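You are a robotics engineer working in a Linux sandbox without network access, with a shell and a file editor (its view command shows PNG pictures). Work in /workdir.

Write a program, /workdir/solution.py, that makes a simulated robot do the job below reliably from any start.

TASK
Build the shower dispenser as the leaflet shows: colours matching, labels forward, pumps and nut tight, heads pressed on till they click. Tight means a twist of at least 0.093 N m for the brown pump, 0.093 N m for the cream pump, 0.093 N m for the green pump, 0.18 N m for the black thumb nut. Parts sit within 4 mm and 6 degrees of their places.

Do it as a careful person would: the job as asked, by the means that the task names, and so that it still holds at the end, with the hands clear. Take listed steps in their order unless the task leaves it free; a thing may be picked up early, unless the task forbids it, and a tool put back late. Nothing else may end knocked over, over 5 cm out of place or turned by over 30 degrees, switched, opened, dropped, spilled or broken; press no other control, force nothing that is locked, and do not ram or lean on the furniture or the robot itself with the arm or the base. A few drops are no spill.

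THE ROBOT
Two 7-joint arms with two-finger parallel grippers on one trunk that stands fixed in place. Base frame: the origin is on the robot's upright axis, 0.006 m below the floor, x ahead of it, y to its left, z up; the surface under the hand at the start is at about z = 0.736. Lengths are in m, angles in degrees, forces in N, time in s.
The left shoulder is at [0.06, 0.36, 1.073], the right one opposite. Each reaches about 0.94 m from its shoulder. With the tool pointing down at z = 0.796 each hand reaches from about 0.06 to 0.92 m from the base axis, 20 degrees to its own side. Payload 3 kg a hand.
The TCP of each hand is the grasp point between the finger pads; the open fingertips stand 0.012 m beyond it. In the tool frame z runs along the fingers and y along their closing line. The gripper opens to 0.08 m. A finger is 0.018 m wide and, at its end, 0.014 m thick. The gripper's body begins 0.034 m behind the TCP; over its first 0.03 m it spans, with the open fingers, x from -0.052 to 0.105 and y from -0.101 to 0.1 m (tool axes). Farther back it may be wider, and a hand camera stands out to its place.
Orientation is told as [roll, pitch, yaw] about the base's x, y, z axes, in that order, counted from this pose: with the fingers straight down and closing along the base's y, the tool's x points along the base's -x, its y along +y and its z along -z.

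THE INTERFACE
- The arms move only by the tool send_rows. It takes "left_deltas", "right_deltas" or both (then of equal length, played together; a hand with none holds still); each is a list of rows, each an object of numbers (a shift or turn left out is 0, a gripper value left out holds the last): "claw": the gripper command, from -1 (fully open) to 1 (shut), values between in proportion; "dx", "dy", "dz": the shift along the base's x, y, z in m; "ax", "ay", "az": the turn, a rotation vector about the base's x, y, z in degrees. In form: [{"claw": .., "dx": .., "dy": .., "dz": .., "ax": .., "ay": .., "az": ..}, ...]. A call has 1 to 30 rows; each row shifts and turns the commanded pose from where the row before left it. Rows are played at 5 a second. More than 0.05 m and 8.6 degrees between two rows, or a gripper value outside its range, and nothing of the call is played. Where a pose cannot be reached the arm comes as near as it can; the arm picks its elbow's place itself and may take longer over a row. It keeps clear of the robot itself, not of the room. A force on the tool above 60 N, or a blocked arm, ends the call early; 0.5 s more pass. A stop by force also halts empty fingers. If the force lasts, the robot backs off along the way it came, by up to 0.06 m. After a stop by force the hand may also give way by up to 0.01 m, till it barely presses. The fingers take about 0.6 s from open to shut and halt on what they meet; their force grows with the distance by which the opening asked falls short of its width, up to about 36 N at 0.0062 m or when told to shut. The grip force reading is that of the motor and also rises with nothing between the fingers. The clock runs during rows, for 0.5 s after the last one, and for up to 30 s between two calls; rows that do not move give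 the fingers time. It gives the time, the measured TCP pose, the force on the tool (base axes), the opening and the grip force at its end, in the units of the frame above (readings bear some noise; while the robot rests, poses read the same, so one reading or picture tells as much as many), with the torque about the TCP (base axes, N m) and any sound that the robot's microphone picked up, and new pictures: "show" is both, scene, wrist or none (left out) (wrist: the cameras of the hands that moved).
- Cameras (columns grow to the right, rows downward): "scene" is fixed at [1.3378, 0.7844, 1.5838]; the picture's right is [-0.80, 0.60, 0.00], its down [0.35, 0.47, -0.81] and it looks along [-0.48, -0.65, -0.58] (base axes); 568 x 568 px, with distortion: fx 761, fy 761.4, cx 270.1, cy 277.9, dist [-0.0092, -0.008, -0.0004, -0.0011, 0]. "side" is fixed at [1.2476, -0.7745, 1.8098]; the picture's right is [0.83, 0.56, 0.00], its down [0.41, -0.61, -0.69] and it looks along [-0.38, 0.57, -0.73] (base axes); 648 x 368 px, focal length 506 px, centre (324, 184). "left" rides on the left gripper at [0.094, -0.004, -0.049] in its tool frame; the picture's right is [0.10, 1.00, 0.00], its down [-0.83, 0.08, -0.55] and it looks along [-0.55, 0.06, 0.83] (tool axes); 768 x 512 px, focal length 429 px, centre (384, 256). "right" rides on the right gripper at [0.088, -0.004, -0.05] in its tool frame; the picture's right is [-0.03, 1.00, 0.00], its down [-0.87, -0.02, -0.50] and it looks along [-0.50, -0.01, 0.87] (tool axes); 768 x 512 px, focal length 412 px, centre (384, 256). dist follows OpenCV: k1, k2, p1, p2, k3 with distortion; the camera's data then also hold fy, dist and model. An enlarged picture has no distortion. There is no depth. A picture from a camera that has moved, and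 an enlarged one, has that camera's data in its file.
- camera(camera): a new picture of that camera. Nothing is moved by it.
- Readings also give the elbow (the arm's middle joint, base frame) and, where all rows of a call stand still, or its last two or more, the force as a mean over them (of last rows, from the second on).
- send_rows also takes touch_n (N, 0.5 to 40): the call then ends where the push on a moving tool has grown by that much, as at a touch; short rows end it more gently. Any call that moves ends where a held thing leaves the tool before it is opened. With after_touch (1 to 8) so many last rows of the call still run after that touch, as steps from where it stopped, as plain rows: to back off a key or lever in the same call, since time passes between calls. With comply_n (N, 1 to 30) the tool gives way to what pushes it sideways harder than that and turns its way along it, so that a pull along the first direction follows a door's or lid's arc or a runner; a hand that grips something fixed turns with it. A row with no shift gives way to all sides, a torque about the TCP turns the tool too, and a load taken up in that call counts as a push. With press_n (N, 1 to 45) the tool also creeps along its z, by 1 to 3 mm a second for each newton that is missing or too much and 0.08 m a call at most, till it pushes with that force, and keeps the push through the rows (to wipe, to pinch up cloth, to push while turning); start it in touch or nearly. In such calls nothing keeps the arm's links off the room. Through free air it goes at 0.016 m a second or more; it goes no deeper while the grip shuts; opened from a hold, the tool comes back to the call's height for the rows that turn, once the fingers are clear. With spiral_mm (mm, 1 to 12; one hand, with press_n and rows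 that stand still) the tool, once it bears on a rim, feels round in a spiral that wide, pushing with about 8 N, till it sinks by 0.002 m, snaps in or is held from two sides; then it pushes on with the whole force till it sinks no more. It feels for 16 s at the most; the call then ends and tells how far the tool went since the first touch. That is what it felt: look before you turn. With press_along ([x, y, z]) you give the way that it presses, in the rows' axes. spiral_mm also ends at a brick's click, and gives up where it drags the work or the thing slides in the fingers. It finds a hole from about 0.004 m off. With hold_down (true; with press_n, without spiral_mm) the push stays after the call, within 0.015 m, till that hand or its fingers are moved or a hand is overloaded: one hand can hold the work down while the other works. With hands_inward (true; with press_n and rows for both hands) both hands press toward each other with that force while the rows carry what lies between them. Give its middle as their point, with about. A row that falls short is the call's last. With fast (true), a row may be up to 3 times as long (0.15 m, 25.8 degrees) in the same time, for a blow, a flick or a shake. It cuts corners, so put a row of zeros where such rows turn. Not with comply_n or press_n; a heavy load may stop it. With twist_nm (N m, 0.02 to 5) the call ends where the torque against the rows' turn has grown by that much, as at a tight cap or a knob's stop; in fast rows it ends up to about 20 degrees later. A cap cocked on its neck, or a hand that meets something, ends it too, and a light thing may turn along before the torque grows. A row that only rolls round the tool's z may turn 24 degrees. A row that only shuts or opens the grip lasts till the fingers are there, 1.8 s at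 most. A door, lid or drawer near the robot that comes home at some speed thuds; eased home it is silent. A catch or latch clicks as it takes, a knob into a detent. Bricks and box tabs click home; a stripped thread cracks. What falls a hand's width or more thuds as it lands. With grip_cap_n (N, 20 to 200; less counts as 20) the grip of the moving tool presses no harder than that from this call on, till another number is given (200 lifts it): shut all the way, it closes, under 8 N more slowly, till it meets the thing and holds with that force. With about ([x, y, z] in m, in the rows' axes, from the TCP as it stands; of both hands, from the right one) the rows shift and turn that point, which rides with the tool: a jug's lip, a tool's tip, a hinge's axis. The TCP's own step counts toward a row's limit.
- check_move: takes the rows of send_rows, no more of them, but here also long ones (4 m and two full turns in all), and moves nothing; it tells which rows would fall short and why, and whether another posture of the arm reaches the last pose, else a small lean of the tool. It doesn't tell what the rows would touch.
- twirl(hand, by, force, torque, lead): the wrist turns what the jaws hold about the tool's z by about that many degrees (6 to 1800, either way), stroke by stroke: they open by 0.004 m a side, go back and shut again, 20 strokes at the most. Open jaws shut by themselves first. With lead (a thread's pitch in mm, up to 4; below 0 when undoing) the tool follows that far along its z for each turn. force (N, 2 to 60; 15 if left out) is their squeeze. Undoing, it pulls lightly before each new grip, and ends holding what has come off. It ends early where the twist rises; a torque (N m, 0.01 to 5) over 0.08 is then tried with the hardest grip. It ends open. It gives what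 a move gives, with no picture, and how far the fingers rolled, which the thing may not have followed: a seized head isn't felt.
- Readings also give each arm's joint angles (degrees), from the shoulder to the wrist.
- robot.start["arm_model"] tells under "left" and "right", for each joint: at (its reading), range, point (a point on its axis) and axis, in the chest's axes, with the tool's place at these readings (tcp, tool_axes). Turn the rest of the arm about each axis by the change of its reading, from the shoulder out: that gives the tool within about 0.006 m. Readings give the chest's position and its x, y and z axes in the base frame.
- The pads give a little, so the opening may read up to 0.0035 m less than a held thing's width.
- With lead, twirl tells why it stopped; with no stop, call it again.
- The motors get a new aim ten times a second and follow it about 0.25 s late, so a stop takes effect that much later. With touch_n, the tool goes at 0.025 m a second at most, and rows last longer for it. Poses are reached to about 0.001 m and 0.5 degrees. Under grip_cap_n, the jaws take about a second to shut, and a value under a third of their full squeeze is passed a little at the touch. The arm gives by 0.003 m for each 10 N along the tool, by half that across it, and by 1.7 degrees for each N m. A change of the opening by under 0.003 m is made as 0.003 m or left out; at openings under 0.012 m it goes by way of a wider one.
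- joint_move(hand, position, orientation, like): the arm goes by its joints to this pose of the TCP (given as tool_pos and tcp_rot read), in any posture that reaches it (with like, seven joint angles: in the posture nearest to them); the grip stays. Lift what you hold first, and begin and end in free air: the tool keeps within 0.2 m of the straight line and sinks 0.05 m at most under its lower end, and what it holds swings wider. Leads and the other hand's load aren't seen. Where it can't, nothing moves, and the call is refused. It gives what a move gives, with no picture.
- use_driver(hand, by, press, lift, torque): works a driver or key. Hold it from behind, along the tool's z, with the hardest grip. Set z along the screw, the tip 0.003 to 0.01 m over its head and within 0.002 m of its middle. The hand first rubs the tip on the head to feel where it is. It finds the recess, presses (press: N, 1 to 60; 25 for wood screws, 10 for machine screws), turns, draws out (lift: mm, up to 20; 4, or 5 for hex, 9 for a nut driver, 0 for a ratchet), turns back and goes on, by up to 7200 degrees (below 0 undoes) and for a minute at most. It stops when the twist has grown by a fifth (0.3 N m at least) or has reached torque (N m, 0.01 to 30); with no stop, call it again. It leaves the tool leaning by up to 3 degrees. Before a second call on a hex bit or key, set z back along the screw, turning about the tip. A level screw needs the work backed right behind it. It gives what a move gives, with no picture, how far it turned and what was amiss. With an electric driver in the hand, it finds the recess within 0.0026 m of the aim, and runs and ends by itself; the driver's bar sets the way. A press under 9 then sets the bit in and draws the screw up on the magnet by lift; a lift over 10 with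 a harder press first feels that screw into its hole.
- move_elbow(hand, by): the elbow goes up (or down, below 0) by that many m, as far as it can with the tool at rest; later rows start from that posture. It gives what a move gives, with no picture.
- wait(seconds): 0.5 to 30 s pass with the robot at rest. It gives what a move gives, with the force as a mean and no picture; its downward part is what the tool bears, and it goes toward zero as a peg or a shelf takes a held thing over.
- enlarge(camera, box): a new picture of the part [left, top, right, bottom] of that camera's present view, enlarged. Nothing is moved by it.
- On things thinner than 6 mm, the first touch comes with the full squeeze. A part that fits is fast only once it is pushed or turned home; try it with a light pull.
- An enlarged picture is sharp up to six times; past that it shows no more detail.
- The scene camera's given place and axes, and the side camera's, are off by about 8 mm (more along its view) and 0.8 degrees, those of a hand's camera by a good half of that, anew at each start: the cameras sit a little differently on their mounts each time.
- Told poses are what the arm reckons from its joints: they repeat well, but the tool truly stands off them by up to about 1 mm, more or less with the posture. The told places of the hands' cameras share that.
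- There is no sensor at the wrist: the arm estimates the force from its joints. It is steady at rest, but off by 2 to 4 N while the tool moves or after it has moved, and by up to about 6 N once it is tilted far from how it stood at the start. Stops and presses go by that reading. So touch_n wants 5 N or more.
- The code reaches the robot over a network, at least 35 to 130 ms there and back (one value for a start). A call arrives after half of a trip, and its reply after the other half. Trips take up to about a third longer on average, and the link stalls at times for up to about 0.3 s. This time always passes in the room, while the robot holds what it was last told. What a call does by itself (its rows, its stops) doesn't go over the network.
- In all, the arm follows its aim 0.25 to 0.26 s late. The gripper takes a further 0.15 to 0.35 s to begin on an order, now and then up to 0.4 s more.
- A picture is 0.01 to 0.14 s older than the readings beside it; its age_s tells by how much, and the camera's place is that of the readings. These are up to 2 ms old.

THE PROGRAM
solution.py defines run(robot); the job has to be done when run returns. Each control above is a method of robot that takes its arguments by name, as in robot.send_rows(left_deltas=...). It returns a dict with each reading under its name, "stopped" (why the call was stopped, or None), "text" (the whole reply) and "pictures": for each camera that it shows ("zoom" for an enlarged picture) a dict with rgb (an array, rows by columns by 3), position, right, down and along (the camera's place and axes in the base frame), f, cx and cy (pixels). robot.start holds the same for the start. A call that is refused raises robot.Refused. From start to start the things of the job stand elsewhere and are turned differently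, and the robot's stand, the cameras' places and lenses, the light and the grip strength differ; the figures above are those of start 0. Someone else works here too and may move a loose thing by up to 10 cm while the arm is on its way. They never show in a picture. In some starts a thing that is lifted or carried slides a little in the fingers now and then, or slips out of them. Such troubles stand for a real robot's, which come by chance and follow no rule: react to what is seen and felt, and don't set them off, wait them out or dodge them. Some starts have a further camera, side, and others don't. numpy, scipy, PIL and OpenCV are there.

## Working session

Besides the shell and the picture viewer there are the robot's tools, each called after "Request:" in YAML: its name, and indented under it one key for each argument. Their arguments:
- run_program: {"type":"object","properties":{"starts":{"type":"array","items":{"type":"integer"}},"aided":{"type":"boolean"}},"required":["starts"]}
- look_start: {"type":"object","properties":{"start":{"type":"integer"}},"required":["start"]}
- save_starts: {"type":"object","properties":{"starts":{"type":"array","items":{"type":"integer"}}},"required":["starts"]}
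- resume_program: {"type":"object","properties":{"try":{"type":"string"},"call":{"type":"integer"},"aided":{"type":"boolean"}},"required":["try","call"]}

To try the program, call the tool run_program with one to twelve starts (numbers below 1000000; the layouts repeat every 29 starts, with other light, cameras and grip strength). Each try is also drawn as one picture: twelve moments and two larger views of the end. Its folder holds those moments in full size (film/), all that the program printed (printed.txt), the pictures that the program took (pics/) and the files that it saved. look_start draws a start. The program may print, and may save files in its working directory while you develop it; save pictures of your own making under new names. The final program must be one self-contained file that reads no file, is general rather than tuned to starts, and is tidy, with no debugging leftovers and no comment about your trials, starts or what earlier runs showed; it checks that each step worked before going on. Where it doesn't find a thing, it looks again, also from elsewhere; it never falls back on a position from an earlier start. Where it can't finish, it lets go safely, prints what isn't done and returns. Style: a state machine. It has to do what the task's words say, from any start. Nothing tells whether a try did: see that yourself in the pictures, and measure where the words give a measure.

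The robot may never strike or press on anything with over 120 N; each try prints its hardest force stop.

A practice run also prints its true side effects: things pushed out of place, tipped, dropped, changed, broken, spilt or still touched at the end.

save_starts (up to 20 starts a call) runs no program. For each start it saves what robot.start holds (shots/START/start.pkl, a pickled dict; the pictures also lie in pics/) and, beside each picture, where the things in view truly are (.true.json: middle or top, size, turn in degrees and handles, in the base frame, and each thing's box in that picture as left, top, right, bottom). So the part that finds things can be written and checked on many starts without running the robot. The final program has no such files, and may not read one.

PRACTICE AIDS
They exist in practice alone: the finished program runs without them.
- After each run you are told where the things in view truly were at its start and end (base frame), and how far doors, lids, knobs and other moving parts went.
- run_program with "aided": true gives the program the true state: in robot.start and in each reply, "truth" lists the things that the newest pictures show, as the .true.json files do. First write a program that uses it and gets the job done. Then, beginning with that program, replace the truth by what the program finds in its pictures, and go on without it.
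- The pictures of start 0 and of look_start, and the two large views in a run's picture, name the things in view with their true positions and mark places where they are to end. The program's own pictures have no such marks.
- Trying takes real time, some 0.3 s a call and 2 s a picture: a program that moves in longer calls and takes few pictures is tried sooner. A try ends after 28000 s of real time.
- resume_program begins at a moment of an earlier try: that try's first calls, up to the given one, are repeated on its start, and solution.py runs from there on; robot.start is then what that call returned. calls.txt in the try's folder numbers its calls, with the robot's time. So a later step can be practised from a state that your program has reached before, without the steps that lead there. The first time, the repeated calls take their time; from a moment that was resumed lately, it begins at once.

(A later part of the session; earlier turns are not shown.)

Request:
run_program:
  starts: [0,1,2,3,4,5,6,7,8,9,10,11]
  aided: true

```text
start 0: the program ran to its end; ended at 46 s after 28 calls; force stops 0; side effects: none; picture: runs/008_start0/film.png
truly, at the start (base frame, m): brown dispenser bottle middle [0.706, -0.244, 0.791], turned 164.0 degrees; cream dispenser bottle middle [0.661, -0.431, 0.759], turned -171.0 degrees; green dispenser bottle middle [0.763, -0.188, 0.791], turned -144.0 degrees; lock plate middle [0.885, -0.047, 0.753], turned -122.0 degrees; brown pump middle [0.794, 0.072, 0.76], turned -75.0 degrees; cream pump middle [0.581, 0.054, 0.751], turned 37.0 degrees; green pump middle [0.597, 0.198, 0.76], turned -72.0 degrees; black thumb nut middle [0.88, 0.155, 0.744], turned -157.0 degrees; brown pump head middle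 [0.71, 0.221, 0.754], turned -96.0 degrees; cream pump head middle [0.724, 0.287, 0.754], turned -102.0 degrees; green pump head middle [0.727, 0.145, 0.754], turned 70.0 degrees; shower dispenser leaflet middle [0.452, -0.058, 0.86], turned 96.0 degrees; dispenser holder middle [0.709, -0.029, 0.805], turned 96.0 degrees; dispenser work board middle [0.739, -0.026, 0.775], turned 96.0 degrees
truly, at the end (base frame, m): brown dispenser bottle middle [0.706, -0.244, 0.791], turned 164.0 degrees; cream dispenser bottle middle [0.661, -0.431, 0.759], turned -171.0 degrees; green dispenser bottle middle [0.763, -0.188, 0.791], turned -144.0 degrees; lock plate middle [0.885, -0.047, 0.753], turned -122.0 degrees; brown pump middle [0.794, 0.072, 0.76], turned -75.0 degrees; cream pump middle [0.581, 0.054, 0.751], turned 37.0 degrees; green pump middle [0.597, 0.198, 0.76], turned -72.0 degrees; black thumb nut middle [0.88, 0.155, 0.744], turned -157.0 degrees; brown pump head middle [0.71, 0.221, 0.754], turned -96.0 degrees; cream pump head middle [0.724, 0.287, 0.754], turned -102.0 degrees; green pump head middle [0.727, 0.145, 0.754], turned 70.0 degrees

start 1: the program ran to its end; ended at 44 s after 27 calls; force stops 0; side effects: none; picture: runs/008_start1/film.png
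truly, at the start (base frame, m): brown dispenser bottle middle [0.654, -0.174, 0.791], turned -39.0 degrees; cream dispenser bottle middle [0.738, -0.399, 0.782], turned 109.0 degrees; green dispenser bottle middle [0.65, -0.252, 0.791], turned 155.0 degrees; lock plate middle [0.898, -0.101, 0.75], turned 177.0 degrees; brown pump middle [0.565, 0.224, 0.76], turned -135.0 degrees; cream pump middle [0.544, 0.138, 0.752], turned -47.0 degrees; green pump middle [0.637, 0.229, 0.76], turned 62.0 degrees; black thumb nut middle [0.842, 0.208, 0.744], turned -146.0 degrees; brown pump head middle [0.515, 0.273, 0.746], turned -75.0 degrees; cream pump head middle [0.732, 0.11, 0.754], turned 75.0 degrees; green pump head middle [0.758, 0.013, 0.754], turned 144.0 degrees; shower dispenser leaflet middle [0.413, -0.036, 0.869], turned 94.0 degrees; dispenser holder middle [0.672, -0.016, 0.805], turned 94.0 degrees; dispenser work board middle [0.702, -0.014, 0.775], turned 94.0 degrees
truly, at the end (base frame, m): brown dispenser bottle middle [0.654, -0.174, 0.791], turned -39.0 degrees; cream dispenser bottle middle [0.738, -0.399, 0.782], turned 109.0 degrees; green dispenser bottle middle [0.65, -0.252, 0.791], turned 155.0 degrees; lock plate middle [0.898, -0.101, 0.75], turned 177.0 degrees; brown pump middle [0.565, 0.224, 0.76], turned -135.0 degrees; cream pump middle [0.544, 0.138, 0.752], turned -47.0 degrees; green pump middle [0.637, 0.229, 0.76], turned 62.0 degrees; black thumb nut middle [0.842, 0.208, 0.744], turned -146.0 degrees; brown pump head middle [0.515, 0.273, 0.746], turned -75.0 degrees; cream pump head middle [0.732, 0.11, 0.754], turned 75.0 degrees; green pump head middle [0.758, 0.013, 0.754], turned 144.0 degrees

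start 2: the program ran to its end; ended at 49 s after 28 calls; force stops 0; side effects: none; picture: runs/008_start2/film.png
truly, at the start (base frame, m): brown dispenser bottle middle [0.643, -0.194, 0.787], turned 156.0 degrees; cream dispenser bottle middle [0.537, -0.39, 0.778], turned 115.0 degrees; green dispenser bottle middle [0.562, -0.295, 0.787], turned -111.0 degrees; lock plate middle [0.751, -0.238, 0.747], turned 39.0 degrees; brown pump middle [0.57, 0.27, 0.754], turned -128.0 degrees; cream pump middle [0.676, 0.161, 0.754], turned -33.0 degrees; green pump middle [0.701, 0.243, 0.754], turned -66.0 degrees; black thumb nut middle [0.774, 0.135, 0.746], turned 16.0 degrees; brown pump head middle [0.814, 0.069, 0.748], turned 105.0 degrees; cream pump head middle [0.549, 0.059, 0.748], turned -120.0 degrees; green pump head middle [0.764, 0.038, 0.748], turned 166.0 degrees; shower dispenser leaflet middle [0.379, 0.047, 0.853], turned 87.0 degrees; dispenser holder middle [0.65, -0.001, 0.801], turned 87.0 degrees; dispenser work board middle [0.681, -0.002, 0.77], turned 87.0 degrees; blue pyjama top middle [0.586, -0.557, 0.765], its own corners (two of the hem, then the upper outer ends) [[0.585, -0.477, 0.735], [0.59, -0.55, 0.735], [0.485, -0.601, 0.735], [0.665, -0.505, 0.735]], the middle of its top edge [0.559, -0.64, 0.739], 21% lying open; pyjama basket middle [0.577, -0.553, 0.771], turned 177.0 degrees
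truly, at the end (base frame, m): brown dispenser bottle middle [0.643, -0.194, 0.787], turned 156.0 degrees; cream dispenser bottle middle [0.537, -0.39, 0.778], turned 115.0 degrees; green dispenser bottle middle [0.562, -0.295, 0.787], turned -111.0 degrees; lock plate middle [0.751, -0.238, 0.747], turned 39.0 degrees; brown pump middle [0.57, 0.27, 0.754], turned -128.0 degrees; cream pump middle [0.676, 0.161, 0.754], turned -33.0 degrees; green pump middle [0.701, 0.243, 0.754], turned -66.0 degrees; black thumb nut middle [0.774, 0.135, 0.746], turned 16.0 degrees; brown pump head middle [0.814, 0.069, 0.748], turned 105.0 degrees; cream pump head middle [0.549, 0.059, 0.748], turned -120.0 degrees; green pump head middle [0.764, 0.038, 0.748], turned 166.0 degrees

start 3: the program ran to its end; ended at 45 s after 27 calls; force stops 0; side effects: none; picture: runs/008_start3/film.png
truly, at the start (base frame, m): brown dispenser bottle middle [0.834, 0.268, 0.781], turned 104.0 degrees; cream dispenser bottle middle [0.815, 0.073, 0.781], turned -78.0 degrees; green dispenser bottle middle [0.826, 0.169, 0.781], turned 68.0 degrees; lock plate middle [0.556, 0.025, 0.74], turned -178.0 degrees; brown pump middle [0.77, -0.309, 0.748], turned 17.0 degrees; cream pump middle [0.675, -0.227, 0.748], turned -54.0 degrees; green pump middle [0.77, -0.372, 0.748], turned -19.0 degrees; black thumb nut middle [0.562, -0.275, 0.74], turned 37.0 degrees; brown pump head middle [0.549, -0.164, 0.742], turned -157.0 degrees; cream pump head middle [0.573, -0.099, 0.742], turned -148.0 degrees; green pump head middle [0.825, -0.058, 0.742], turned 180.0 degrees
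truly, at the end (base frame, m): brown dispenser bottle middle [0.834, 0.268, 0.781], turned 104.0 degrees; cream dispenser bottle middle [0.815, 0.073, 0.781], turned -78.0 degrees; green dispenser bottle middle [0.826, 0.169, 0.781], turned 68.0 degrees; lock plate middle [0.556, 0.025, 0.74], turned -178.0 degrees; brown pump middle [0.77, -0.309, 0.748], turned 17.0 degrees; cream pump middle [0.675, -0.227, 0.748], turned -54.0 degrees; green pump middle [0.77, -0.372, 0.748], turned -19.0 degrees; black thumb nut middle [0.562, -0.275, 0.74], turned 37.0 degrees; brown pump head middle [0.549, -0.164, 0.742], turned -157.0 degrees; cream pump head middle [0.573, -0.099, 0.742], turned -148.0 degrees; green pump head middle [0.825, -0.058, 0.742], turned 180.0 degrees

start 4: the program ran to its end; ended at 41 s after 27 calls; force stops 0; side effects: none; picture: runs/008_start4/film.png
truly, at the start (base frame, m): brown dispenser bottle middle [0.658, -0.274, 0.752], turned -56.0 degrees; cream dispenser bottle middle [0.824, -0.356, 0.78], turned 41.0 degrees; green dispenser bottle middle [0.768, -0.124, 0.785], turned 94.0 degrees; lock plate middle [0.895, -0.214, 0.745], turned -79.0 degrees; brown pump middle [0.78, 0.222, 0.751], turned 39.0 degrees; cream pump middle [0.576, 0.199, 0.742], turned -156.0 degrees; green pump middle [0.846, 0.179, 0.751], turned -140.0 degrees; black thumb nut middle [0.816, 0.346, 0.745], turned -164.0 degrees; brown pump head middle [0.567, 0.282, 0.739], turned -77.0 degrees; cream pump head middle [0.841, 0.074, 0.747], turned -3.0 degrees; green pump head middle [0.63, -0.098, 0.74], turned -34.0 degrees; shower dispenser leaflet middle [0.499, -0.019, 0.863], turned 101.0 degrees; dispenser holder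 middle [0.753, 0.03, 0.799], turned 101.0 degrees; dispenser work board middle [0.784, 0.036, 0.769], turned 101.0 degrees
truly, at the end (base frame, m): brown dispenser bottle middle [0.658, -0.274, 0.752], turned -56.0 degrees; cream dispenser bottle middle [0.824, -0.356, 0.78], turned 41.0 degrees; green dispenser bottle middle [0.768, -0.124, 0.785], turned 94.0 degrees; lock plate middle [0.895, -0.214, 0.745], turned -79.0 degrees; brown pump middle [0.78, 0.222, 0.751], turned 39.0 degrees; cream pump middle [0.576, 0.199, 0.742], turned -156.0 degrees; green pump middle [0.846, 0.179, 0.751], turned -140.0 degrees; black thumb nut middle [0.816, 0.346, 0.745], turned -164.0 degrees; brown pump head middle [0.567, 0.282, 0.739], turned -77.0 degrees; cream pump head middle [0.841, 0.074, 0.747], turned -3.0 degrees; green pump head middle [0.63, -0.098, 0.74], turned -34.0 degrees

start 5: the program ran to its end; ended at 35 s after 25 calls; force stops 0; side effects: none; picture: runs/008_start5/film.png
truly, at the start (base frame, m): brown dispenser bottle middle [0.78, 0.292, 0.79], turned -169.0 degrees; cream dispenser bottle middle [0.843, 0.363, 0.756], turned -95.0 degrees; green dispenser bottle middle [0.705, 0.221, 0.79], turned -50.0 degrees; lock plate middle [0.58, 0.342, 0.75], turned 123.0 degrees; brown pump middle [0.626, -0.026, 0.757], turned -15.0 degrees; cream pump middle [0.8, 0.06, 0.757], turned 25.0 degrees; green pump middle [0.56, -0.115, 0.757], turned -8.0 degrees; black thumb nut middle [0.594, -0.26, 0.749], turned -43.0 degrees; brown pump head middle [0.727, -0.251, 0.751], turned 179.0 degrees; cream pump head middle [0.86, -0.158, 0.744], turned -178.0 degrees; green pump head middle [0.688, -0.196, 0.751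], turned 23.0 degrees; dispenser holder middle [0.701, 0.05, 0.804], turned -82.0 degrees; dispenser work board middle [0.67, 0.046, 0.773], turned -82.0 degrees
truly, at the end (base frame, m): brown dispenser bottle middle [0.78, 0.292, 0.79], turned -169.0 degrees; cream dispenser bottle middle [0.843, 0.363, 0.756], turned -95.0 degrees; green dispenser bottle middle [0.705, 0.221, 0.79], turned -50.0 degrees; lock plate middle [0.58, 0.342, 0.75], turned 123.0 degrees; brown pump middle [0.626, -0.026, 0.757], turned -15.0 degrees; cream pump middle [0.8, 0.06, 0.757], turned 25.0 degrees; green pump middle [0.56, -0.115, 0.757], turned -8.0 degrees; black thumb nut middle [0.594, -0.26, 0.749], turned -43.0 degrees; brown pump head middle [0.727, -0.251, 0.751], turned 179.0 degrees; cream pump head middle [0.86, -0.158, 0.744], turned -178.0 degrees; green pump head middle [0.688, -0.196, 0.751], turned 23.0 degrees

start 6: the program ran to its end; ended at 39 s after 28 calls; force stops 0; side effects: none; picture: runs/008_start6/film.png
truly, at the start (base frame, m): brown dispenser bottle middle [0.525, -0.437, 0.783], turned -153.0 degrees; cream dispenser bottle middle [0.621, -0.529, 0.783], turned 92.0 degrees; green dispenser bottle middle [0.572, -0.346, 0.783], turned 49.0 degrees; lock plate middle [0.809, -0.317, 0.743], turned 73.0 degrees; brown pump middle [0.647, 0.055, 0.75], turned -100.0 degrees; cream pump middle [0.599, -0.068, 0.75], turned 10.0 degrees; green pump middle [0.85, -0.152, 0.75], turned -97.0 degrees; black thumb nut middle [0.895, -0.09, 0.742], turned 152.0 degrees; brown pump head middle [0.768, 0.098, 0.744], turned -109.0 degrees; cream pump head middle [0.726, -0.029, 0.744], turned -53.0 degrees; green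 pump head middle [0.807, -0.1, 0.744], turned -52.0 degrees; shower dispenser leaflet middle [0.443, -0.126, 0.867], turned 75.0 degrees
truly, at the end (base frame, m): brown dispenser bottle middle [0.525, -0.437, 0.783], turned -153.0 degrees; cream dispenser bottle middle [0.621, -0.529, 0.783], turned 92.0 degrees; green dispenser bottle middle [0.572, -0.346, 0.783], turned 49.0 degrees; lock plate middle [0.809, -0.317, 0.743], turned 73.0 degrees; brown pump middle [0.647, 0.055, 0.75], turned -100.0 degrees; cream pump middle [0.599, -0.068, 0.75], turned 10.0 degrees; green pump middle [0.85, -0.152, 0.75], turned -97.0 degrees; black thumb nut middle [0.895, -0.09, 0.742], turned 152.0 degrees; brown pump head middle [0.768, 0.098, 0.744], turned -109.0 degrees; cream pump head middle [0.726, -0.029, 0.744], turned -53.0 degrees; green pump head middle [0.807, -0.1, 0.744], turned -52.0 degrees

start 7: the program ran to its end; ended at 49 s after 29 calls; force stops 0; side effects: none; picture: runs/008_start7/film.png
truly, at the start (base frame, m): brown dispenser bottle middle [0.608, -0.099, 0.775], turned -77.0 degrees; cream dispenser bottle middle [0.718, -0.485, 0.767], turned 111.0 degrees; green dispenser bottle middle [0.719, -0.326, 0.775], turned 97.0 degrees; lock plate middle [0.881, -0.173, 0.737], turned 72.0 degrees; brown pump middle [0.534, 0.186, 0.734], turned -131.0 degrees; cream pump middle [0.7, -0.223, 0.743], turned -93.0 degrees; green pump middle [0.64, 0.208, 0.743], turned -72.0 degrees; black thumb nut middle [0.826, 0.135, 0.737], turned -83.0 degrees; brown pump head middle [0.724, 0.214, 0.739], turned 178.0 degrees; cream pump head middle [0.823, 0.023, 0.739], turned -63.0 degrees; green pump head middle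 [0.673, 0.086, 0.739], turned -166.0 degrees; shower dispenser leaflet middle [0.471, -0.159, 0.849], turned 101.0 degrees; dispenser holder middle [0.71, -0.079, 0.789], turned 101.0 degrees; dispenser work board middle [0.739, -0.074, 0.76], turned 101.0 degrees
truly, at the end (base frame, m): brown dispenser bottle middle [0.608, -0.099, 0.775], turned -77.0 degrees; cream dispenser bottle middle [0.718, -0.485, 0.767], turned 111.0 degrees; green dispenser bottle middle [0.719, -0.326, 0.775], turned 97.0 degrees; lock plate middle [0.881, -0.173, 0.737], turned 72.0 degrees; brown pump middle [0.534, 0.186, 0.734], turned -131.0 degrees; cream pump middle [0.7, -0.223, 0.743], turned -93.0 degrees; green pump middle [0.64, 0.208, 0.743], turned -72.0 degrees; black thumb nut middle [0.826, 0.135, 0.737], turned -83.0 degrees; brown pump head middle [0.724, 0.214, 0.739], turned 178.0 degrees; cream pump head middle [0.823, 0.023, 0.739], turned -63.0 degrees; green pump head middle [0.673, 0.086, 0.739], turned -166.0 degrees

start 8: the program ran to its end; ended at 42 s after 26 calls; force stops 0; side effects: none; picture: runs/008_start8/film.png
truly, at the start (base frame, m): brown dispenser bottle middle [0.767, 0.29, 0.779], turned 114.0 degrees; cream dispenser bottle middle [0.788, -0.044, 0.779], turned 45.0 degrees; green dispenser bottle middle [0.725, 0.208, 0.779], turned 55.0 degrees; lock plate middle [0.6, 0.263, 0.739], turned 91.0 degrees; brown pump middle [0.568, -0.064, 0.746], turned -69.0 degrees; cream pump middle [0.622, -0.189, 0.746], turned 59.0 degrees; green pump middle [0.595, -0.325, 0.746], turned -24.0 degrees; black thumb nut middle [0.533, -0.219, 0.739], turned -1.0 degrees; brown pump head middle [0.785, -0.123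, 0.74], turned 95.0 degrees; cream pump head middle [0.656, -0.3, 0.74], turned 105.0 degrees; green pump head middle [0.76, -0.321, 0.74], turned 124.0 degrees; dispenser work board middle [0.653, -0.033, 0.763], turned -94.0 degrees; dispenser holder middle [0.685, -0.036, 0.794], turned -94.0 degrees; blue pyjama top middle [0.764, 0.518, 0.757], its own corners (two of the hem, then the upper outer ends) [[0.763, 0.439, 0.727], [0.76, 0.511, 0.727], [0.866, 0.56, 0.727], [0.684, 0.469, 0.727]], the middle of its top edge [0.793, 0.6, 0.731], 21% lying open; pyjama basket middle [0.773, 0.514, 0.763], turned -4.0 degrees
truly, at the end (base frame, m): brown dispenser bottle middle [0.767, 0.29, 0.779], turned 114.0 degrees; cream dispenser bottle middle [0.788, -0.044, 0.779], turned 45.0 degrees; green dispenser bottle middle [0.725, 0.208, 0.779], turned 55.0 degrees; lock plate middle [0.6, 0.263, 0.739], turned 91.0 degrees; brown pump middle [0.568, -0.064, 0.746], turned -69.0 degrees; cream pump middle [0.622, -0.189, 0.746], turned 59.0 degrees; green pump middle [0.595, -0.325, 0.746], turned -24.0 degrees; black thumb nut middle [0.533, -0.219, 0.739], turned -1.0 degrees; brown pump head middle [0.785, -0.123, 0.74], turned 95.0 degrees; cream pump head middle [0.656, -0.3, 0.74], turned 105.0 degrees; green pump head middle [0.76, -0.321, 0.74], turned 124.0 degrees

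start 9: the program ran to its end; ended at 45 s after 28 calls; force stops 0; side effects: none; picture: runs/008_start9/film.png
truly, at the start (base frame, m): brown dispenser bottle middle [0.644, -0.394, 0.792], turned 63.0 degrees; cream dispenser bottle middle [0.639, -0.518, 0.792], turned 25.0 degrees; green dispenser bottle middle [0.601, -0.33, 0.792], turned -76.0 degrees; lock plate middle [0.783, -0.483, 0.753], turned -15.0 degrees; brown pump middle [0.748, 0.073, 0.761], turned 161.0 degrees; cream pump middle [0.66, 0.007, 0.761], turned 179.0 degrees; green pump middle [0.629, 0.136, 0.805], turned 87.0 degrees; black thumb nut middle [0.81, 0.084, 0.753], turned -103.0 degrees; brown pump head middle [0.851, -0.119, 0.747], turned -73.0 degrees; cream pump head middle [0.563, 0.146, 0.754], turned 128.0 degrees; green pump head middle [0.732, 0.011, 0.755], turned -86.0 degrees; shower dispenser leaflet middle [0.427, -0.172, 0.879], turned 91.0 degrees; dispenser holder middle [0.675, -0.169, 0.807], turned 89.0 degrees; dispenser work board middle [0.706, -0.17, 0.776], turned 89.0 degrees
truly, at the end (base frame, m): brown dispenser bottle middle [0.644, -0.394, 0.792], turned 63.0 degrees; cream dispenser bottle middle [0.639, -0.518, 0.792], turned 25.0 degrees; green dispenser bottle middle [0.601, -0.33, 0.792], turned -76.0 degrees; lock plate middle [0.783, -0.483, 0.753], turned -15.0 degrees; brown pump middle [0.748, 0.073, 0.761], turned 161.0 degrees; cream pump middle [0.66, 0.007, 0.761], turned 179.0 degrees; green pump middle [0.629, 0.136, 0.805], turned 87.0 degrees; black thumb nut middle [0.81, 0.084, 0.753], turned -103.0 degrees; brown pump head middle [0.851, -0.119, 0.747], turned -73.0 degrees; cream pump head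 middle [0.563, 0.146, 0.754], turned 128.0 degrees; green pump head middle [0.732, 0.011, 0.755], turned -86.0 degrees

start 10: the program ran to its end; ended at 45 s after 26 calls; force stops 0; side effects: none; picture: runs/008_start10/film.png
truly, at the start (base frame, m): brown dispenser bottle middle [0.561, -0.22, 0.783], turned -92.0 degrees; cream dispenser bottle middle [0.613, -0.454, 0.778], turned 9.0 degrees; green dispenser bottle middle [0.583, -0.338, 0.783], turned 20.0 degrees; lock plate middle [0.813, -0.2, 0.743], turned 114.0 degrees; brown pump middle [0.592, 0.17, 0.749], turned -27.0 degrees; cream pump middle [0.601, 0.024, 0.749], turned -5.0 degrees; green pump middle [0.782, -0.006, 0.749], turned -109.0 degrees; black thumb nut middle [0.795, 0.184, 0.743], turned -71.0 degrees; brown pump head middle [0.732, 0.213, 0.745], turned -141.0 degrees; cream pump head middle [0.855, 0.035, 0.746], turned -92.0 degrees; green pump head middle [0.695, 0.083, 0.745], turned 171.0 degrees; shower dispenser leaflet middle [0.406, 0.02, 0.858], turned 87.0 degrees; dispenser holder middle [0.665, -0.067, 0.798], turned 84.0 degrees; dispenser work board middle [0.696, -0.07, 0.767], turned 84.0 degrees
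truly, at the end (base frame, m): brown dispenser bottle middle [0.561, -0.22, 0.783], turned -92.0 degrees; cream dispenser bottle middle [0.613, -0.454, 0.778], turned 9.0 degrees; green dispenser bottle middle [0.583, -0.338, 0.783], turned 20.0 degrees; lock plate middle [0.813, -0.2, 0.743], turned 114.0 degrees; brown pump middle [0.592, 0.17, 0.749], turned -27.0 degrees; cream pump middle [0.601, 0.024, 0.749], turned -5.0 degrees; green pump middle [0.782, -0.006, 0.749], turned -109.0 degrees; black thumb nut middle [0.795, 0.184, 0.743], turned -71.0 degrees; brown pump head middle [0.732, 0.213, 0.745], turned -141.0 degrees; cream pump head middle [0.855, 0.035, 0.746], turned -92.0 degrees; green pump head middle [0.695, 0.083, 0.745], turned 171.0 degrees

start 11: the program ran to its end; ended at 43 s after 26 calls; force stops 0; side effects: none; picture: runs/008_start11/film.png
truly, at the start (base frame, m): brown dispenser bottle middle [0.659, -0.3, 0.789], turned 130.0 degrees; cream dispenser bottle middle [0.719, -0.385, 0.789], turned 54.0 degrees; green dispenser bottle middle [0.655, -0.226, 0.789], turned 33.0 degrees; lock plate middle [0.836, -0.317, 0.749], turned 85.0 degrees; brown pump middle [0.862, 0.019, 0.755], turned -121.0 degrees; cream pump middle [0.591, -0.152, 0.748], turned 175.0 degrees; green pump middle [0.67, 0.18, 0.755], turned 147.0 degrees; black thumb nut middle [0.81, 0.205, 0.749], turned 177.0 degrees; brown pump head middle [0.56, 0.073, 0.751], turned -102.0 degrees; cream pump head middle [0.519, 0.196, 0.751], turned -35.0 degrees; green pump head middle [0.648, 0.253, 0.751], turned 57.0 degrees; shower dispenser leaflet middle [0.434, -0.099, 0.859], turned 101.0 degrees; dispenser holder middle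 [0.686, -0.051, 0.804], turned 101.0 degrees; dispenser work board middle [0.718, -0.045, 0.773], turned 101.0 degrees
truly, at the end (base frame, m): brown dispenser bottle middle [0.659, -0.3, 0.789], turned 130.0 degrees; cream dispenser bottle middle [0.719, -0.385, 0.789], turned 54.0 degrees; green dispenser bottle middle [0.655, -0.226, 0.789], turned 33.0 degrees; lock plate middle [0.836, -0.317, 0.749], turned 85.0 degrees; brown pump middle [0.862, 0.019, 0.755], turned -121.0 degrees; cream pump middle [0.591, -0.152, 0.748], turned 175.0 degrees; green pump middle [0.67, 0.18, 0.755], turned 147.0 degrees; black thumb nut middle [0.81, 0.205, 0.749], turned 177.0 degrees; brown pump head middle [0.56, 0.073, 0.751], turned -102.0 degrees; cream pump head middle [0.519, 0.196, 0.751], turned -35.0 degrees; green pump head middle [0.648, 0.253, 0.751], turned 57.0 degrees
```

```bash
cd /workdir && ls -la . src tools dev runs && cat solution.py
```

```text
.:
total 48
drwxr-xr-x 10 agent agent 4096 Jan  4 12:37 .
drwxr-xr-x 22 root  root  4096 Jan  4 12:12 ..
drwxr-xr-x  3 agent agent 4096 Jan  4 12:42 dev
drwxr-xr-x  2 agent agent 4096 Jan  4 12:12 pics
drwxr-xr-x 19 agent agent 4096 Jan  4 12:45 runs
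drwxr-xr-x 42 agent agent 4096 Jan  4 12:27 shots
-rw-r--r--  1 agent agent 1222 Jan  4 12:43 solution.py
drwxr-xr-x  3 agent agent 4096 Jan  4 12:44 src
drwxr-xr-x  3 agent agent 4096 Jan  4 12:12 start0
drwxr-xr-x  2 agent agent 4096 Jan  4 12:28 tools
drwxr-xr-x  2 agent agent 4096 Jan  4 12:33 v

dev:
total 32
drwxr-xr-x  3 agent agent  4096 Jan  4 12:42 .
drwxr-xr-x 10 agent agent  4096 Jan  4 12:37 ..
drwxr-xr-x  2 agent agent  4096 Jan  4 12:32 __pycache__
-rw-r--r--  1 agent agent 10768 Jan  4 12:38 dims.py
-rw-r--r--  1 agent agent  2388 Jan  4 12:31 kin0.py
-rw-r--r--  1 agent agent   999 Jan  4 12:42 t1.py

runs:
total 76
drwxr-xr-x 19 agent agent 4096 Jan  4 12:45 .
drwxr-xr-x 10 agent agent 4096 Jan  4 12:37 ..
drwxr-xr-x  4 agent agent 4096 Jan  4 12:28 003_start20
drwxr-xr-x  4 agent agent 4096 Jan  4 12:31 004_start0
drwxr-xr-x  4 agent agent 4096 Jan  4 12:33 005_start0
drwxr-xr-x  4 agent agent 4096 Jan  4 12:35 006_start0
drwxr-xr-x  4 agent agent 4096 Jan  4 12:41 007_start0
drwxr-xr-x  4 agent agent 4096 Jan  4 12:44 008_start0
drwxr-xr-x  4 agent agent 4096 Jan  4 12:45 008_start1
drwxr-xr-x  4 agent agent 4096 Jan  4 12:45 008_start10
drwxr-xr-x  4 agent agent 4096 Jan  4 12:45 008_start11
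drwxr-xr-x  4 agent agent 4096 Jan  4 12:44 008_start2
drwxr-xr-x  4 agent agent 4096 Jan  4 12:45 008_start3
drwxr-xr-x  4 agent agent 4096 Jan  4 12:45 008_start4
drwxr-xr-x  4 agent agent 4096 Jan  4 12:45 008_start5
drwxr-xr-x  4 agent agent 4096 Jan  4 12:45 008_start6
drwxr-xr-x  4 agent agent 4096 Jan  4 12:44 008_start7
drwxr-xr-x  4 agent agent 4096 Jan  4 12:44 008_start8
drwxr-xr-x  4 agent agent 4096 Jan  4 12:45 008_start9

src:
total 68
drwxr-xr-x  3 agent agent  4096 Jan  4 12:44 .
drwxr-xr-x 10 agent agent  4096 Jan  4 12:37 ..
drwxr-xr-x  2 agent agent  4096 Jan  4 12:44 __pycache__
-rw-r--r--  1 agent agent  9272 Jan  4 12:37 a_geometry.py
-rw-r--r--  1 agent agent  4891 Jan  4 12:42 b_models.py
-rw-r--r--  1 agent agent 12259 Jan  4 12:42 c_vision.py
-rw-r--r--  1 agent agent   568 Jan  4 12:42 d_scene.py
-rw-r--r--  1 agent agent 16967 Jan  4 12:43 e_arm.py

tools:
total 16
drwxr-xr-x  2 agent agent 4096 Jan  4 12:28 .
drwxr-xr-x 10 agent agent 4096 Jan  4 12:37 ..
-rw-r--r--  1 agent agent  708 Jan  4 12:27 common.py
-rw-r--r--  1 agent agent 1191 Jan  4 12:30 tab.py
import sys,pickle,time; sys.path[:0]=['/workdir/src']
from e_arm import *
def run(robot):
    st=robot.start; sc=Scene(); H={h:Hand(robot,h,sc) for h in HANDS}; H['left'].other=H['right']; H['right'].other=H['left']
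    B=find_board([View(st['pictures'][k]) for k in ('scene','left','right')])
    if B[1,0]<0: B=B@turn(Z,180)
    for h in H.values(): h.slide(shift(Z*(1.15-h.pose[2,3]))@h.pose,0.04)
    for h in H.values(): h.park()
    log=[]; T={t['name']:t for t in st['truth']}
    for h,sg in ((H['left'],1),(H['right'],-1)):
        for u,v in ((0.36,0.17),(0.12,0.17),(0.12,-0.15),(0.36,-0.15)):
            off=box((0,0.07*sg,0.14*sg),(0,0.06,0.12),[0]); tgt=apply(B,[u*sg*0.9,0,0])
            tools,cost=h.aims(apply(B,off+[u*sg,v,0.42]),tgt)
            cost=cost+8*norm(off)[:,None]+0.5*np.abs(tools[...,:3,0]@B[:3,0])
            c=h.choose(tools.reshape(-1,4,4),cost.ravel())
            if c is None: print('none',u,v); continue
            h.travel(c[1],c[2]); r=robot.camera(camera=h.name); T.update({t['name']:t for t in r['truth']})
            log.append((h.name,r['pictures'][h.name],h.pose,h.posture))
        h.park()
    pickle.dump((B,log,T,{k:v for k,v in st.items()}),open('survey.pkl','wb'))
```

```bash
cd /workdir && cat src/a_geometry.py src/b_models.py
```

```text
import itertools

import cv2
import numpy as np
from scipy import ndimage
from scipy.spatial import ConvexHull, cKDTree
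from scipy.spatial.transform import Rotation

MM = 0.001
X, Y, Z = np.eye(3)
HANDS = ("left", "right")
COLOURS = ("brown", "cream", "green")


# ---------------------------------------------------------------- poses

def unit(v):
    v = np.asarray(v, float)
    return v / np.maximum(np.linalg.norm(v, axis=-1, keepdims=True), 1e-12)


def norm(v):
    return np.linalg.norm(v, axis=-1)


def angle(a, b):
    """The angle between directions, in degrees."""
    return np.degrees(np.arccos(np.clip((unit(a) * unit(b)).sum(-1), -1, 1)))


def pose(rotation=np.eye(3), position=(0, 0, 0)):
    rotation, position = np.asarray(rotation), np.asarray(position)
    out = np.zeros(np.broadcast_shapes(rotation.shape[:-2], position.shape[:-1]) + (4, 4))
    out[..., :3, :3], out[..., :3, 3], out[..., 3, 3] = rotation, position, 1
    return out


def shift(vector):
    return pose(position=vector)


def turn(axis, degrees):
    vector = np.radians(np.asarray(degrees, float))[..., None] * unit(axis)
    return pose(Rotation.from_rotvec(vector).as_matrix())


def about(point, motion):
    """The same motion, taken about this point instead of the origin."""
    return shift(point) @ motion @ shift(-np.asarray(point))


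def swing(a, b):
    """The shortest turn that takes direction a to direction b."""
    axis = np.cross(a, b)
    return turn(axis if norm(axis) > 1e-9 else np.cross(a, [0.3, 0.5, 0.7]), angle(a, b))


def frame(z, y, position=(0, 0, 0)):
    """A pose with this z axis and its y axis as near to y as can be."""
    z, x = np.broadcast_arrays(unit(z), unit(np.cross(y, z)))
    return pose(np.stack([x, np.cross(z, x), z], -1), position)


def inverse(T):
    back = np.swapaxes(T[..., :3, :3], -1, -2)
    return pose(back, -(back @ T[..., :3, 3:])[..., 0])


def apply(T, points):
    points = np.asarray(points, float)
    if points.ndim == 1:
        return T[..., :3, :3] @ points + T[..., :3, 3]
    return points @ np.swapaxes(T[..., :3, :3], -1, -2) + T[..., None, :3, 3]


def nudged(T, step):
    """T shifted by step[:3] and turned about its own origin by the rotation vector step[3:]."""
    step = np.asarray(step)
    return pose(Rotation.from_rotvec(step[..., 3:6]).as_matrix() @ T[..., :3, :3], T[..., :3, 3] + step[..., :3])


def difference(A, B):
    """The step with which nudged() takes A to B."""
    spin = Rotation.from_matrix(B[..., :3, :3] @ np.swapaxes(A[..., :3, :3], -1, -2)).as_rotvec()
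    return np.concatenate([B[..., :3, 3] - A[..., :3, 3], spin], -1)


def line(A, B, metres, degrees):
    """Poses on the straight way from A (left out) to B, at most so far apart."""
    step = difference(A, B)
    count = int(max(norm(step[:3]) / metres, np.degrees(norm(step[3:])) / degrees)) + 1
    return nudged(A, np.linspace(0, 1, count + 1)[1:, None] * step)


def tilt(T):
    return angle(T[..., :3, 2], Z)


def heading(direction):
    return np.degrees(np.arctan2(direction[..., 1], direction[..., 0]))


def compass(degrees):
    a = np.radians(degrees)
    return np.stack([np.cos(a), np.sin(a), np.zeros_like(a)], -1)


def wrap(degrees, period=360):
    return (degrees + period / 2) % period - period / 2


# ---------------------------------------------------------------- shapes

def box(xs, ys, zs):
    return np.array(list(itertools.product(xs, ys, zs)), float)


def ring(radius, z, x=0.0, y=0.0, sides=32):
    return radius * compass(np.arange(sides) * 360 / sides) + [x, y, z]


def lathe(profile, x=0.0, y=0.0, sides=32):
    return np.vstack([ring(radius, z, x, y, sides) for radius, z in profile])


def oblong(half_x, half_y, z, radius=0.0, x=0.0, y=0.0):
    """The outline of a level rectangle with rounded corners."""
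    arcs = []
    for k, (sx, sy) in enumerate([(1, 1), (-1, 1), (-1, -1), (1, -1)]):
        arc = radius * compass(90 * k + np.linspace(0, 90, 5 if radius else 1))
        arcs.append(arc + [x + sx * (half_x - radius), y + sy * (half_y - radius), z])
    return np.vstack(arcs)


class Shape:
    """Convex solids, given by their corners, and outlines drawn on their faces (holes, print).

    Sizes come in millimetres and are multiplied by scale. The shape keeps samples of its edges,
    to be compared with pictures, and of its skin, to keep the robot clear of it.
    """

    def __init__(self, solids, marks=(), scale=1.0, spacing=2.0, grain=2.5):
        self.solids, self.planes, self.grain = [], [], grain * MM
        self._triangles, self._skin = [], None
        edges = []
        for corners in solids:
            edges += self._add_solid(np.asarray(corners) * MM * scale)
        for outline, normal in marks:
            outline = np.asarray(outline) * MM * scale
            edges += [(a, b, normal, normal, True) for a, b in zip(outline, np.roll(outline, 1, 0))]
        self._sample_edges(edges, spacing * MM * scale)
        self.corners = np.vstack(self.solids)
        self.middle = (self.corners.min(0) + self.corners.max(0)) / 2
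        self.radius = norm(self.corners - self.middle).max()

    def _add_solid(self, corners):
        hull = ConvexHull(corners)
        self.solids.append(corners[hull.vertices])
        self.planes.append(np.unique(hull.equations.round(6), axis=0))
        self._triangles += list(corners[hull.simplices])
        normals, edges = hull.equations[:, :3], {}
        for face, (triangle, neighbours) in enumerate(zip(hull.simplices, hull.neighbors)):
            for k, other in enumerate(neighbours):
                bend = normals[face] @ normals[other]
                if face < other and bend < 0.99999:
                    a, b = sorted((triangle[k - 1], triangle[k - 2]))
                    edges[a, b] = (corners[a], corners[b], normals[face], normals[other], bend < 0.5)
        return [edges[key] for key in sorted(edges)]

    def _sample_edges(self, edges, spacing):
        a, b, one, two, sharp = (np.array(column) for column in zip(*edges))
        counts = np.maximum(np.round(norm(b - a) / spacing), 1).astype(int)
        edge = np.repeat(np.arange(len(a)), counts)
        along = np.concatenate([(np.arange(n) + 0.5) / n for n in counts])
        points = a[edge] + along[:, None] * (b - a)[edge]
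        bare = np.ones(len(points), bool)
        for out, back in ((one[edge], two[edge]), (two[edge], one[edge])):
            probe = points + 0.2 * MM * out - 0.05 * MM * back
            for planes in self.planes:
                bare &= (probe @ planes[:, :3].T + planes[:, 3]).max(1) > 0
        edge = edge[bare]
        self.points, self.tangents, self.sharp = points[bare], unit(b - a)[edge], sharp[edge]
        self.one, self.two = one[edge], two[edge]
        self.lengths = (norm(b - a) / counts / spacing)[edge]

    @property
    def skin(self):
        if self._skin is None:
            points = []
            for triangle in self._triangles:
                sides = norm(np.roll(triangle, 1, 0) - np.roll(triangle, 2, 0))
                tip, a, b = np.roll(triangle, -sides.argmin(), 0)
                base = np.linspace(a, b, int(1.5 * sides.min() / self.grain) + 2)
                points.append(np.linspace(base, tip, int(1.5 * sides.max() / self.grain) + 2).reshape(-1, 3))
            points = np.vstack([self.corners, self.points[self.sharp]] + points)
            self._skin = points[np.unique(np.round(points / self.grain), axis=0, return_index=True)[1]]
        return self._skin

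    def outline(self, eye):
        """Which edge samples show from eye, leaving aside what hides them, and which are on the silhouette."""
        sight = eye - self.points
        one, two = (self.one * sight).sum(1) > 0, (self.two * sight).sum(1) > 0
        return (one != two) | (self.sharp & one), one != two

    def hides(self, points, eye, swell=0.0):
        """Which points this shape, grown by swell, hides from eye."""
        sight = eye - points
        reach = norm(sight)
        sight = sight / reach[:, None]
        hidden = np.zeros(len(points), bool)
        for corners, planes in zip(self.solids, self.planes):
            middle = corners.mean(0)
            near = ~hidden & (norm(np.cross(middle - points, sight)) < norm(corners - middle).max() + 2 * swell)
            if near.any():
                height = points[near] @ planes[:, :3].T + planes[:, 3] - swell + 0.05 * MM
                rate = sight[near] @ planes[:, :3].T + 1e-12
                crossing = -height / rate
                enter = np.where(rate < 0, crossing, 0).max(1).clip(0)
                leave = np.where(rate > 0, crossing, np.inf).min(1)
                hidden[near] = enter < np.minimum(leave, reach[near])
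        return hidden


class Body:
    """A shape at a place."""

    def __init__(self, shape, place=None):
        self.shape, self.pose = shape, place

    @property
    def middle(self):
        return apply(self.pose, self.shape.middle)

    def hides(self, points, eye, swell=0.0):
        if norm(np.cross(self.middle - eye, unit(points - eye))).min(initial=9) > self.shape.radius + swell:
            return np.zeros(len(points), bool)
        back = inverse(self.pose)
        return self.shape.hides(apply(back, points), apply(back, eye), swell)
from a_geometry import *
# ---------------------------------------------------------------- the kit

# Proportions of the kit in millimetres. Its true size, like every place, is measured anew at each start.
# The fixture (board, holder and rack) has its origin on the board under the holder's middle,
# x along the row of pockets towards the rack, and y to the back.
BOARD_X, BOARD_Y, BOARD_DEPTH = (-347.5, 347.5), (-170.8, 110.5), 8.8
POCKETS = np.array([(x, -11.4, 6.0) for x in (-62, 0, 62)])
POCKET_RIM = 41.8
POST = np.array([0, 35.6, 104.2])
STUD_TOP = 119.7
RACK_HOLES = np.array([(238.6 + x, 49.6, 69.1) for x in (-60, 0, 60)])
BOTTLE_HALF, SHOULDER, MOUTH = 22.5, 80.1, 91.7
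COLLAR_RADIUS, COLLAR, BOSS_TOP, STEM_TOP, TUBE_END = 14.86, 16.9, 25.1, 42.9, -65.8
HEAD_RADIUS, HEAD = 12.05, 18.6
NUT_RADIUS, NUT = 11.8, 15.0
PLATE_HALF, PLATE_BACK, PLATE, LIP_Y, LIP = 89.3, 60.0, 2.0, -22.2, 15.3


def rod(a, b, radius):
    a, b = np.array(a, float), np.array(b, float)
    return apply(frame(b - a, X, a), lathe([(radius, 0), (radius, norm(b - a))], sides=12))


def board_shape(scale):
    return Shape([box(BOARD_X, BOARD_Y, (-BOARD_DEPTH, 0))], scale=scale, spacing=8)


def fixture_shape(scale):
    row, (rack_x, rack_y, rack_z) = POCKETS[1, 1], RACK_HOLES[1]
    across = (rack_y - 21.5, rack_y + 21.5)
    solids = [box(BOARD_X, BOARD_Y, (-BOARD_DEPTH, 0)),
              np.vstack([oblong(103, 51.2, z, 10.6) for z in (0, POCKETS[1, 2])]),
              box((-91.9, 91.9), (row - 26.6, row + 26.6), (POCKETS[1, 2], POCKET_RIM)),
              lathe([(6.45, POCKETS[1, 2]), (6.45, POST[2])], *POST[:2], sides=24),
              lathe([(2.6, POST[2]), (2.6, STUD_TOP - 0.8), (1.8, STUD_TOP)], *POST[:2], sides=12),
              box((rack_x - 88, rack_x + 88), across, (rack_z - 7, rack_z)),
              box((rack_x - 88, rack_x - 81), across, (0, rack_z - 7)),
              box((rack_x + 81, rack_x + 88), across, (0, rack_z - 7))]
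    marks = [(oblong(23.45, 23.45, POCKET_RIM, 0, x, y), Z) for x, y, _ in POCKETS]
    marks += [(ring(7.55, z, x, y, 16), Z) for x, y, z in RACK_HOLES]
    return Shape(solids, marks, scale, spacing=4, grain=3)


def bottle_shape(scale):
    profile = [(2.3, 0), (0.7, 0.7), (0, 2.3), (0, SHOULDER - 3.6), (1.05, SHOULDER - 1.05), (3.6, SHOULDER)]
    body = np.vstack([oblong(BOTTLE_HALF - inset, BOTTLE_HALF - inset, z, 6.8 - inset) for inset, z in profile])
    return Shape([body, lathe([(10.8, SHOULDER), (10.8, MOUTH)])], [(ring(8.27, MOUTH), Z)], scale, grain=3)


def pump_shape(scale):
    return Shape([lathe([(COLLAR_RADIUS, 0), (COLLAR_RADIUS, COLLAR - 1.2), (COLLAR_RADIUS - 1.2, COLLAR)]),
                  lathe([(6.55, COLLAR), (6.55, BOSS_TOP - 0.6), (5.95, BOSS_TOP)], sides=20),
                  lathe([(3.15, BOSS_TOP), (3.15, STEM_TOP - 0.5), (2.65, STEM_TOP)], sides=12),
                  lathe([(5.65, 0), (5.65, -14.7), (2.2, -24.2)], sides=20),
                  lathe([(1.9, -24.2), (1.9, TUBE_END)], sides=12)], scale=scale)


def head_shape(scale):
    cap = lathe([(HEAD_RADIUS - inset, HEAD - drop) for inset, drop in
                 [(0, HEAD), (0, 2.65), (0.35, 1.3), (1.3, 0.35), (2.65, 0)]])
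    nozzle = [rod((0, -11, 14), (0, -33.1, 13.85), 3.15), rod((0, -32.3, 14.15), (0, -36.6, 10.2), 3.15)]
    return Shape([cap] + nozzle, scale=scale)


def nut_shape(scale):
    bore = [(ring(2.8, NUT, sides=12), Z), (ring(2.8, 0, sides=12), -Z)]
    return Shape([lathe([(NUT_RADIUS, 0), (NUT_RADIUS, NUT)])], bore, scale)


def plate_shape(scale):
    length = (-PLATE_HALF, PLATE_HALF)
    marks = []
    for z, normal in ((PLATE, Z), (0, -Z)):
        marks += [(ring(8.55, z, x, sides=20), normal) for x in POCKETS[:, 0]]
        marks.append((ring(3.63, z, 0, POST[1] - POCKETS[1, 1], 12), normal))
    return Shape([box(length, (LIP_Y + 1, PLATE_BACK), (0, PLATE)), box(length, (LIP_Y - 1, LIP_Y + 1), (0, LIP))],
                 marks, scale, spacing=3, grain=3)


def leaflet_shape(scale):
    sheet = [(x, y, z) for x in (-195.5, 195.5) for y, z in ((-86, 2), (-83, 0), (48, 250), (51, 248.5))]
    return Shape([sheet, box((-195.5, 195.5), (-83, 92), (0, 2))], scale=scale, spacing=8, grain=5)


def basket_shape(half_x, half_y, height):
    return Shape([np.vstack([oblong(half_x, half_y, z, 15) for z in (0, height)])], spacing=8, grain=5)


PART_SHAPES = {"bottle": bottle_shape, "pump": pump_shape, "plate": plate_shape, "nut": nut_shape,
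               "head": head_shape}


def gripper_shape(width):
    """The fingers, for what they hide in their own camera's pictures."""
    solids = []
    for side in (-1, 1):
        pad = box((-9, 9), (0, 14.5), (-6, 12))
        link = np.vstack([box((-9, 9), (7, 14.5), [-6]), box((-10.5, 10.5), (10, 24.5), (-23, -34))])
        solids += [(corners + [0, width / MM / 2, 0]) * [1, side, 1] for corners in (pad, link)]
    return Shape(solids)
```

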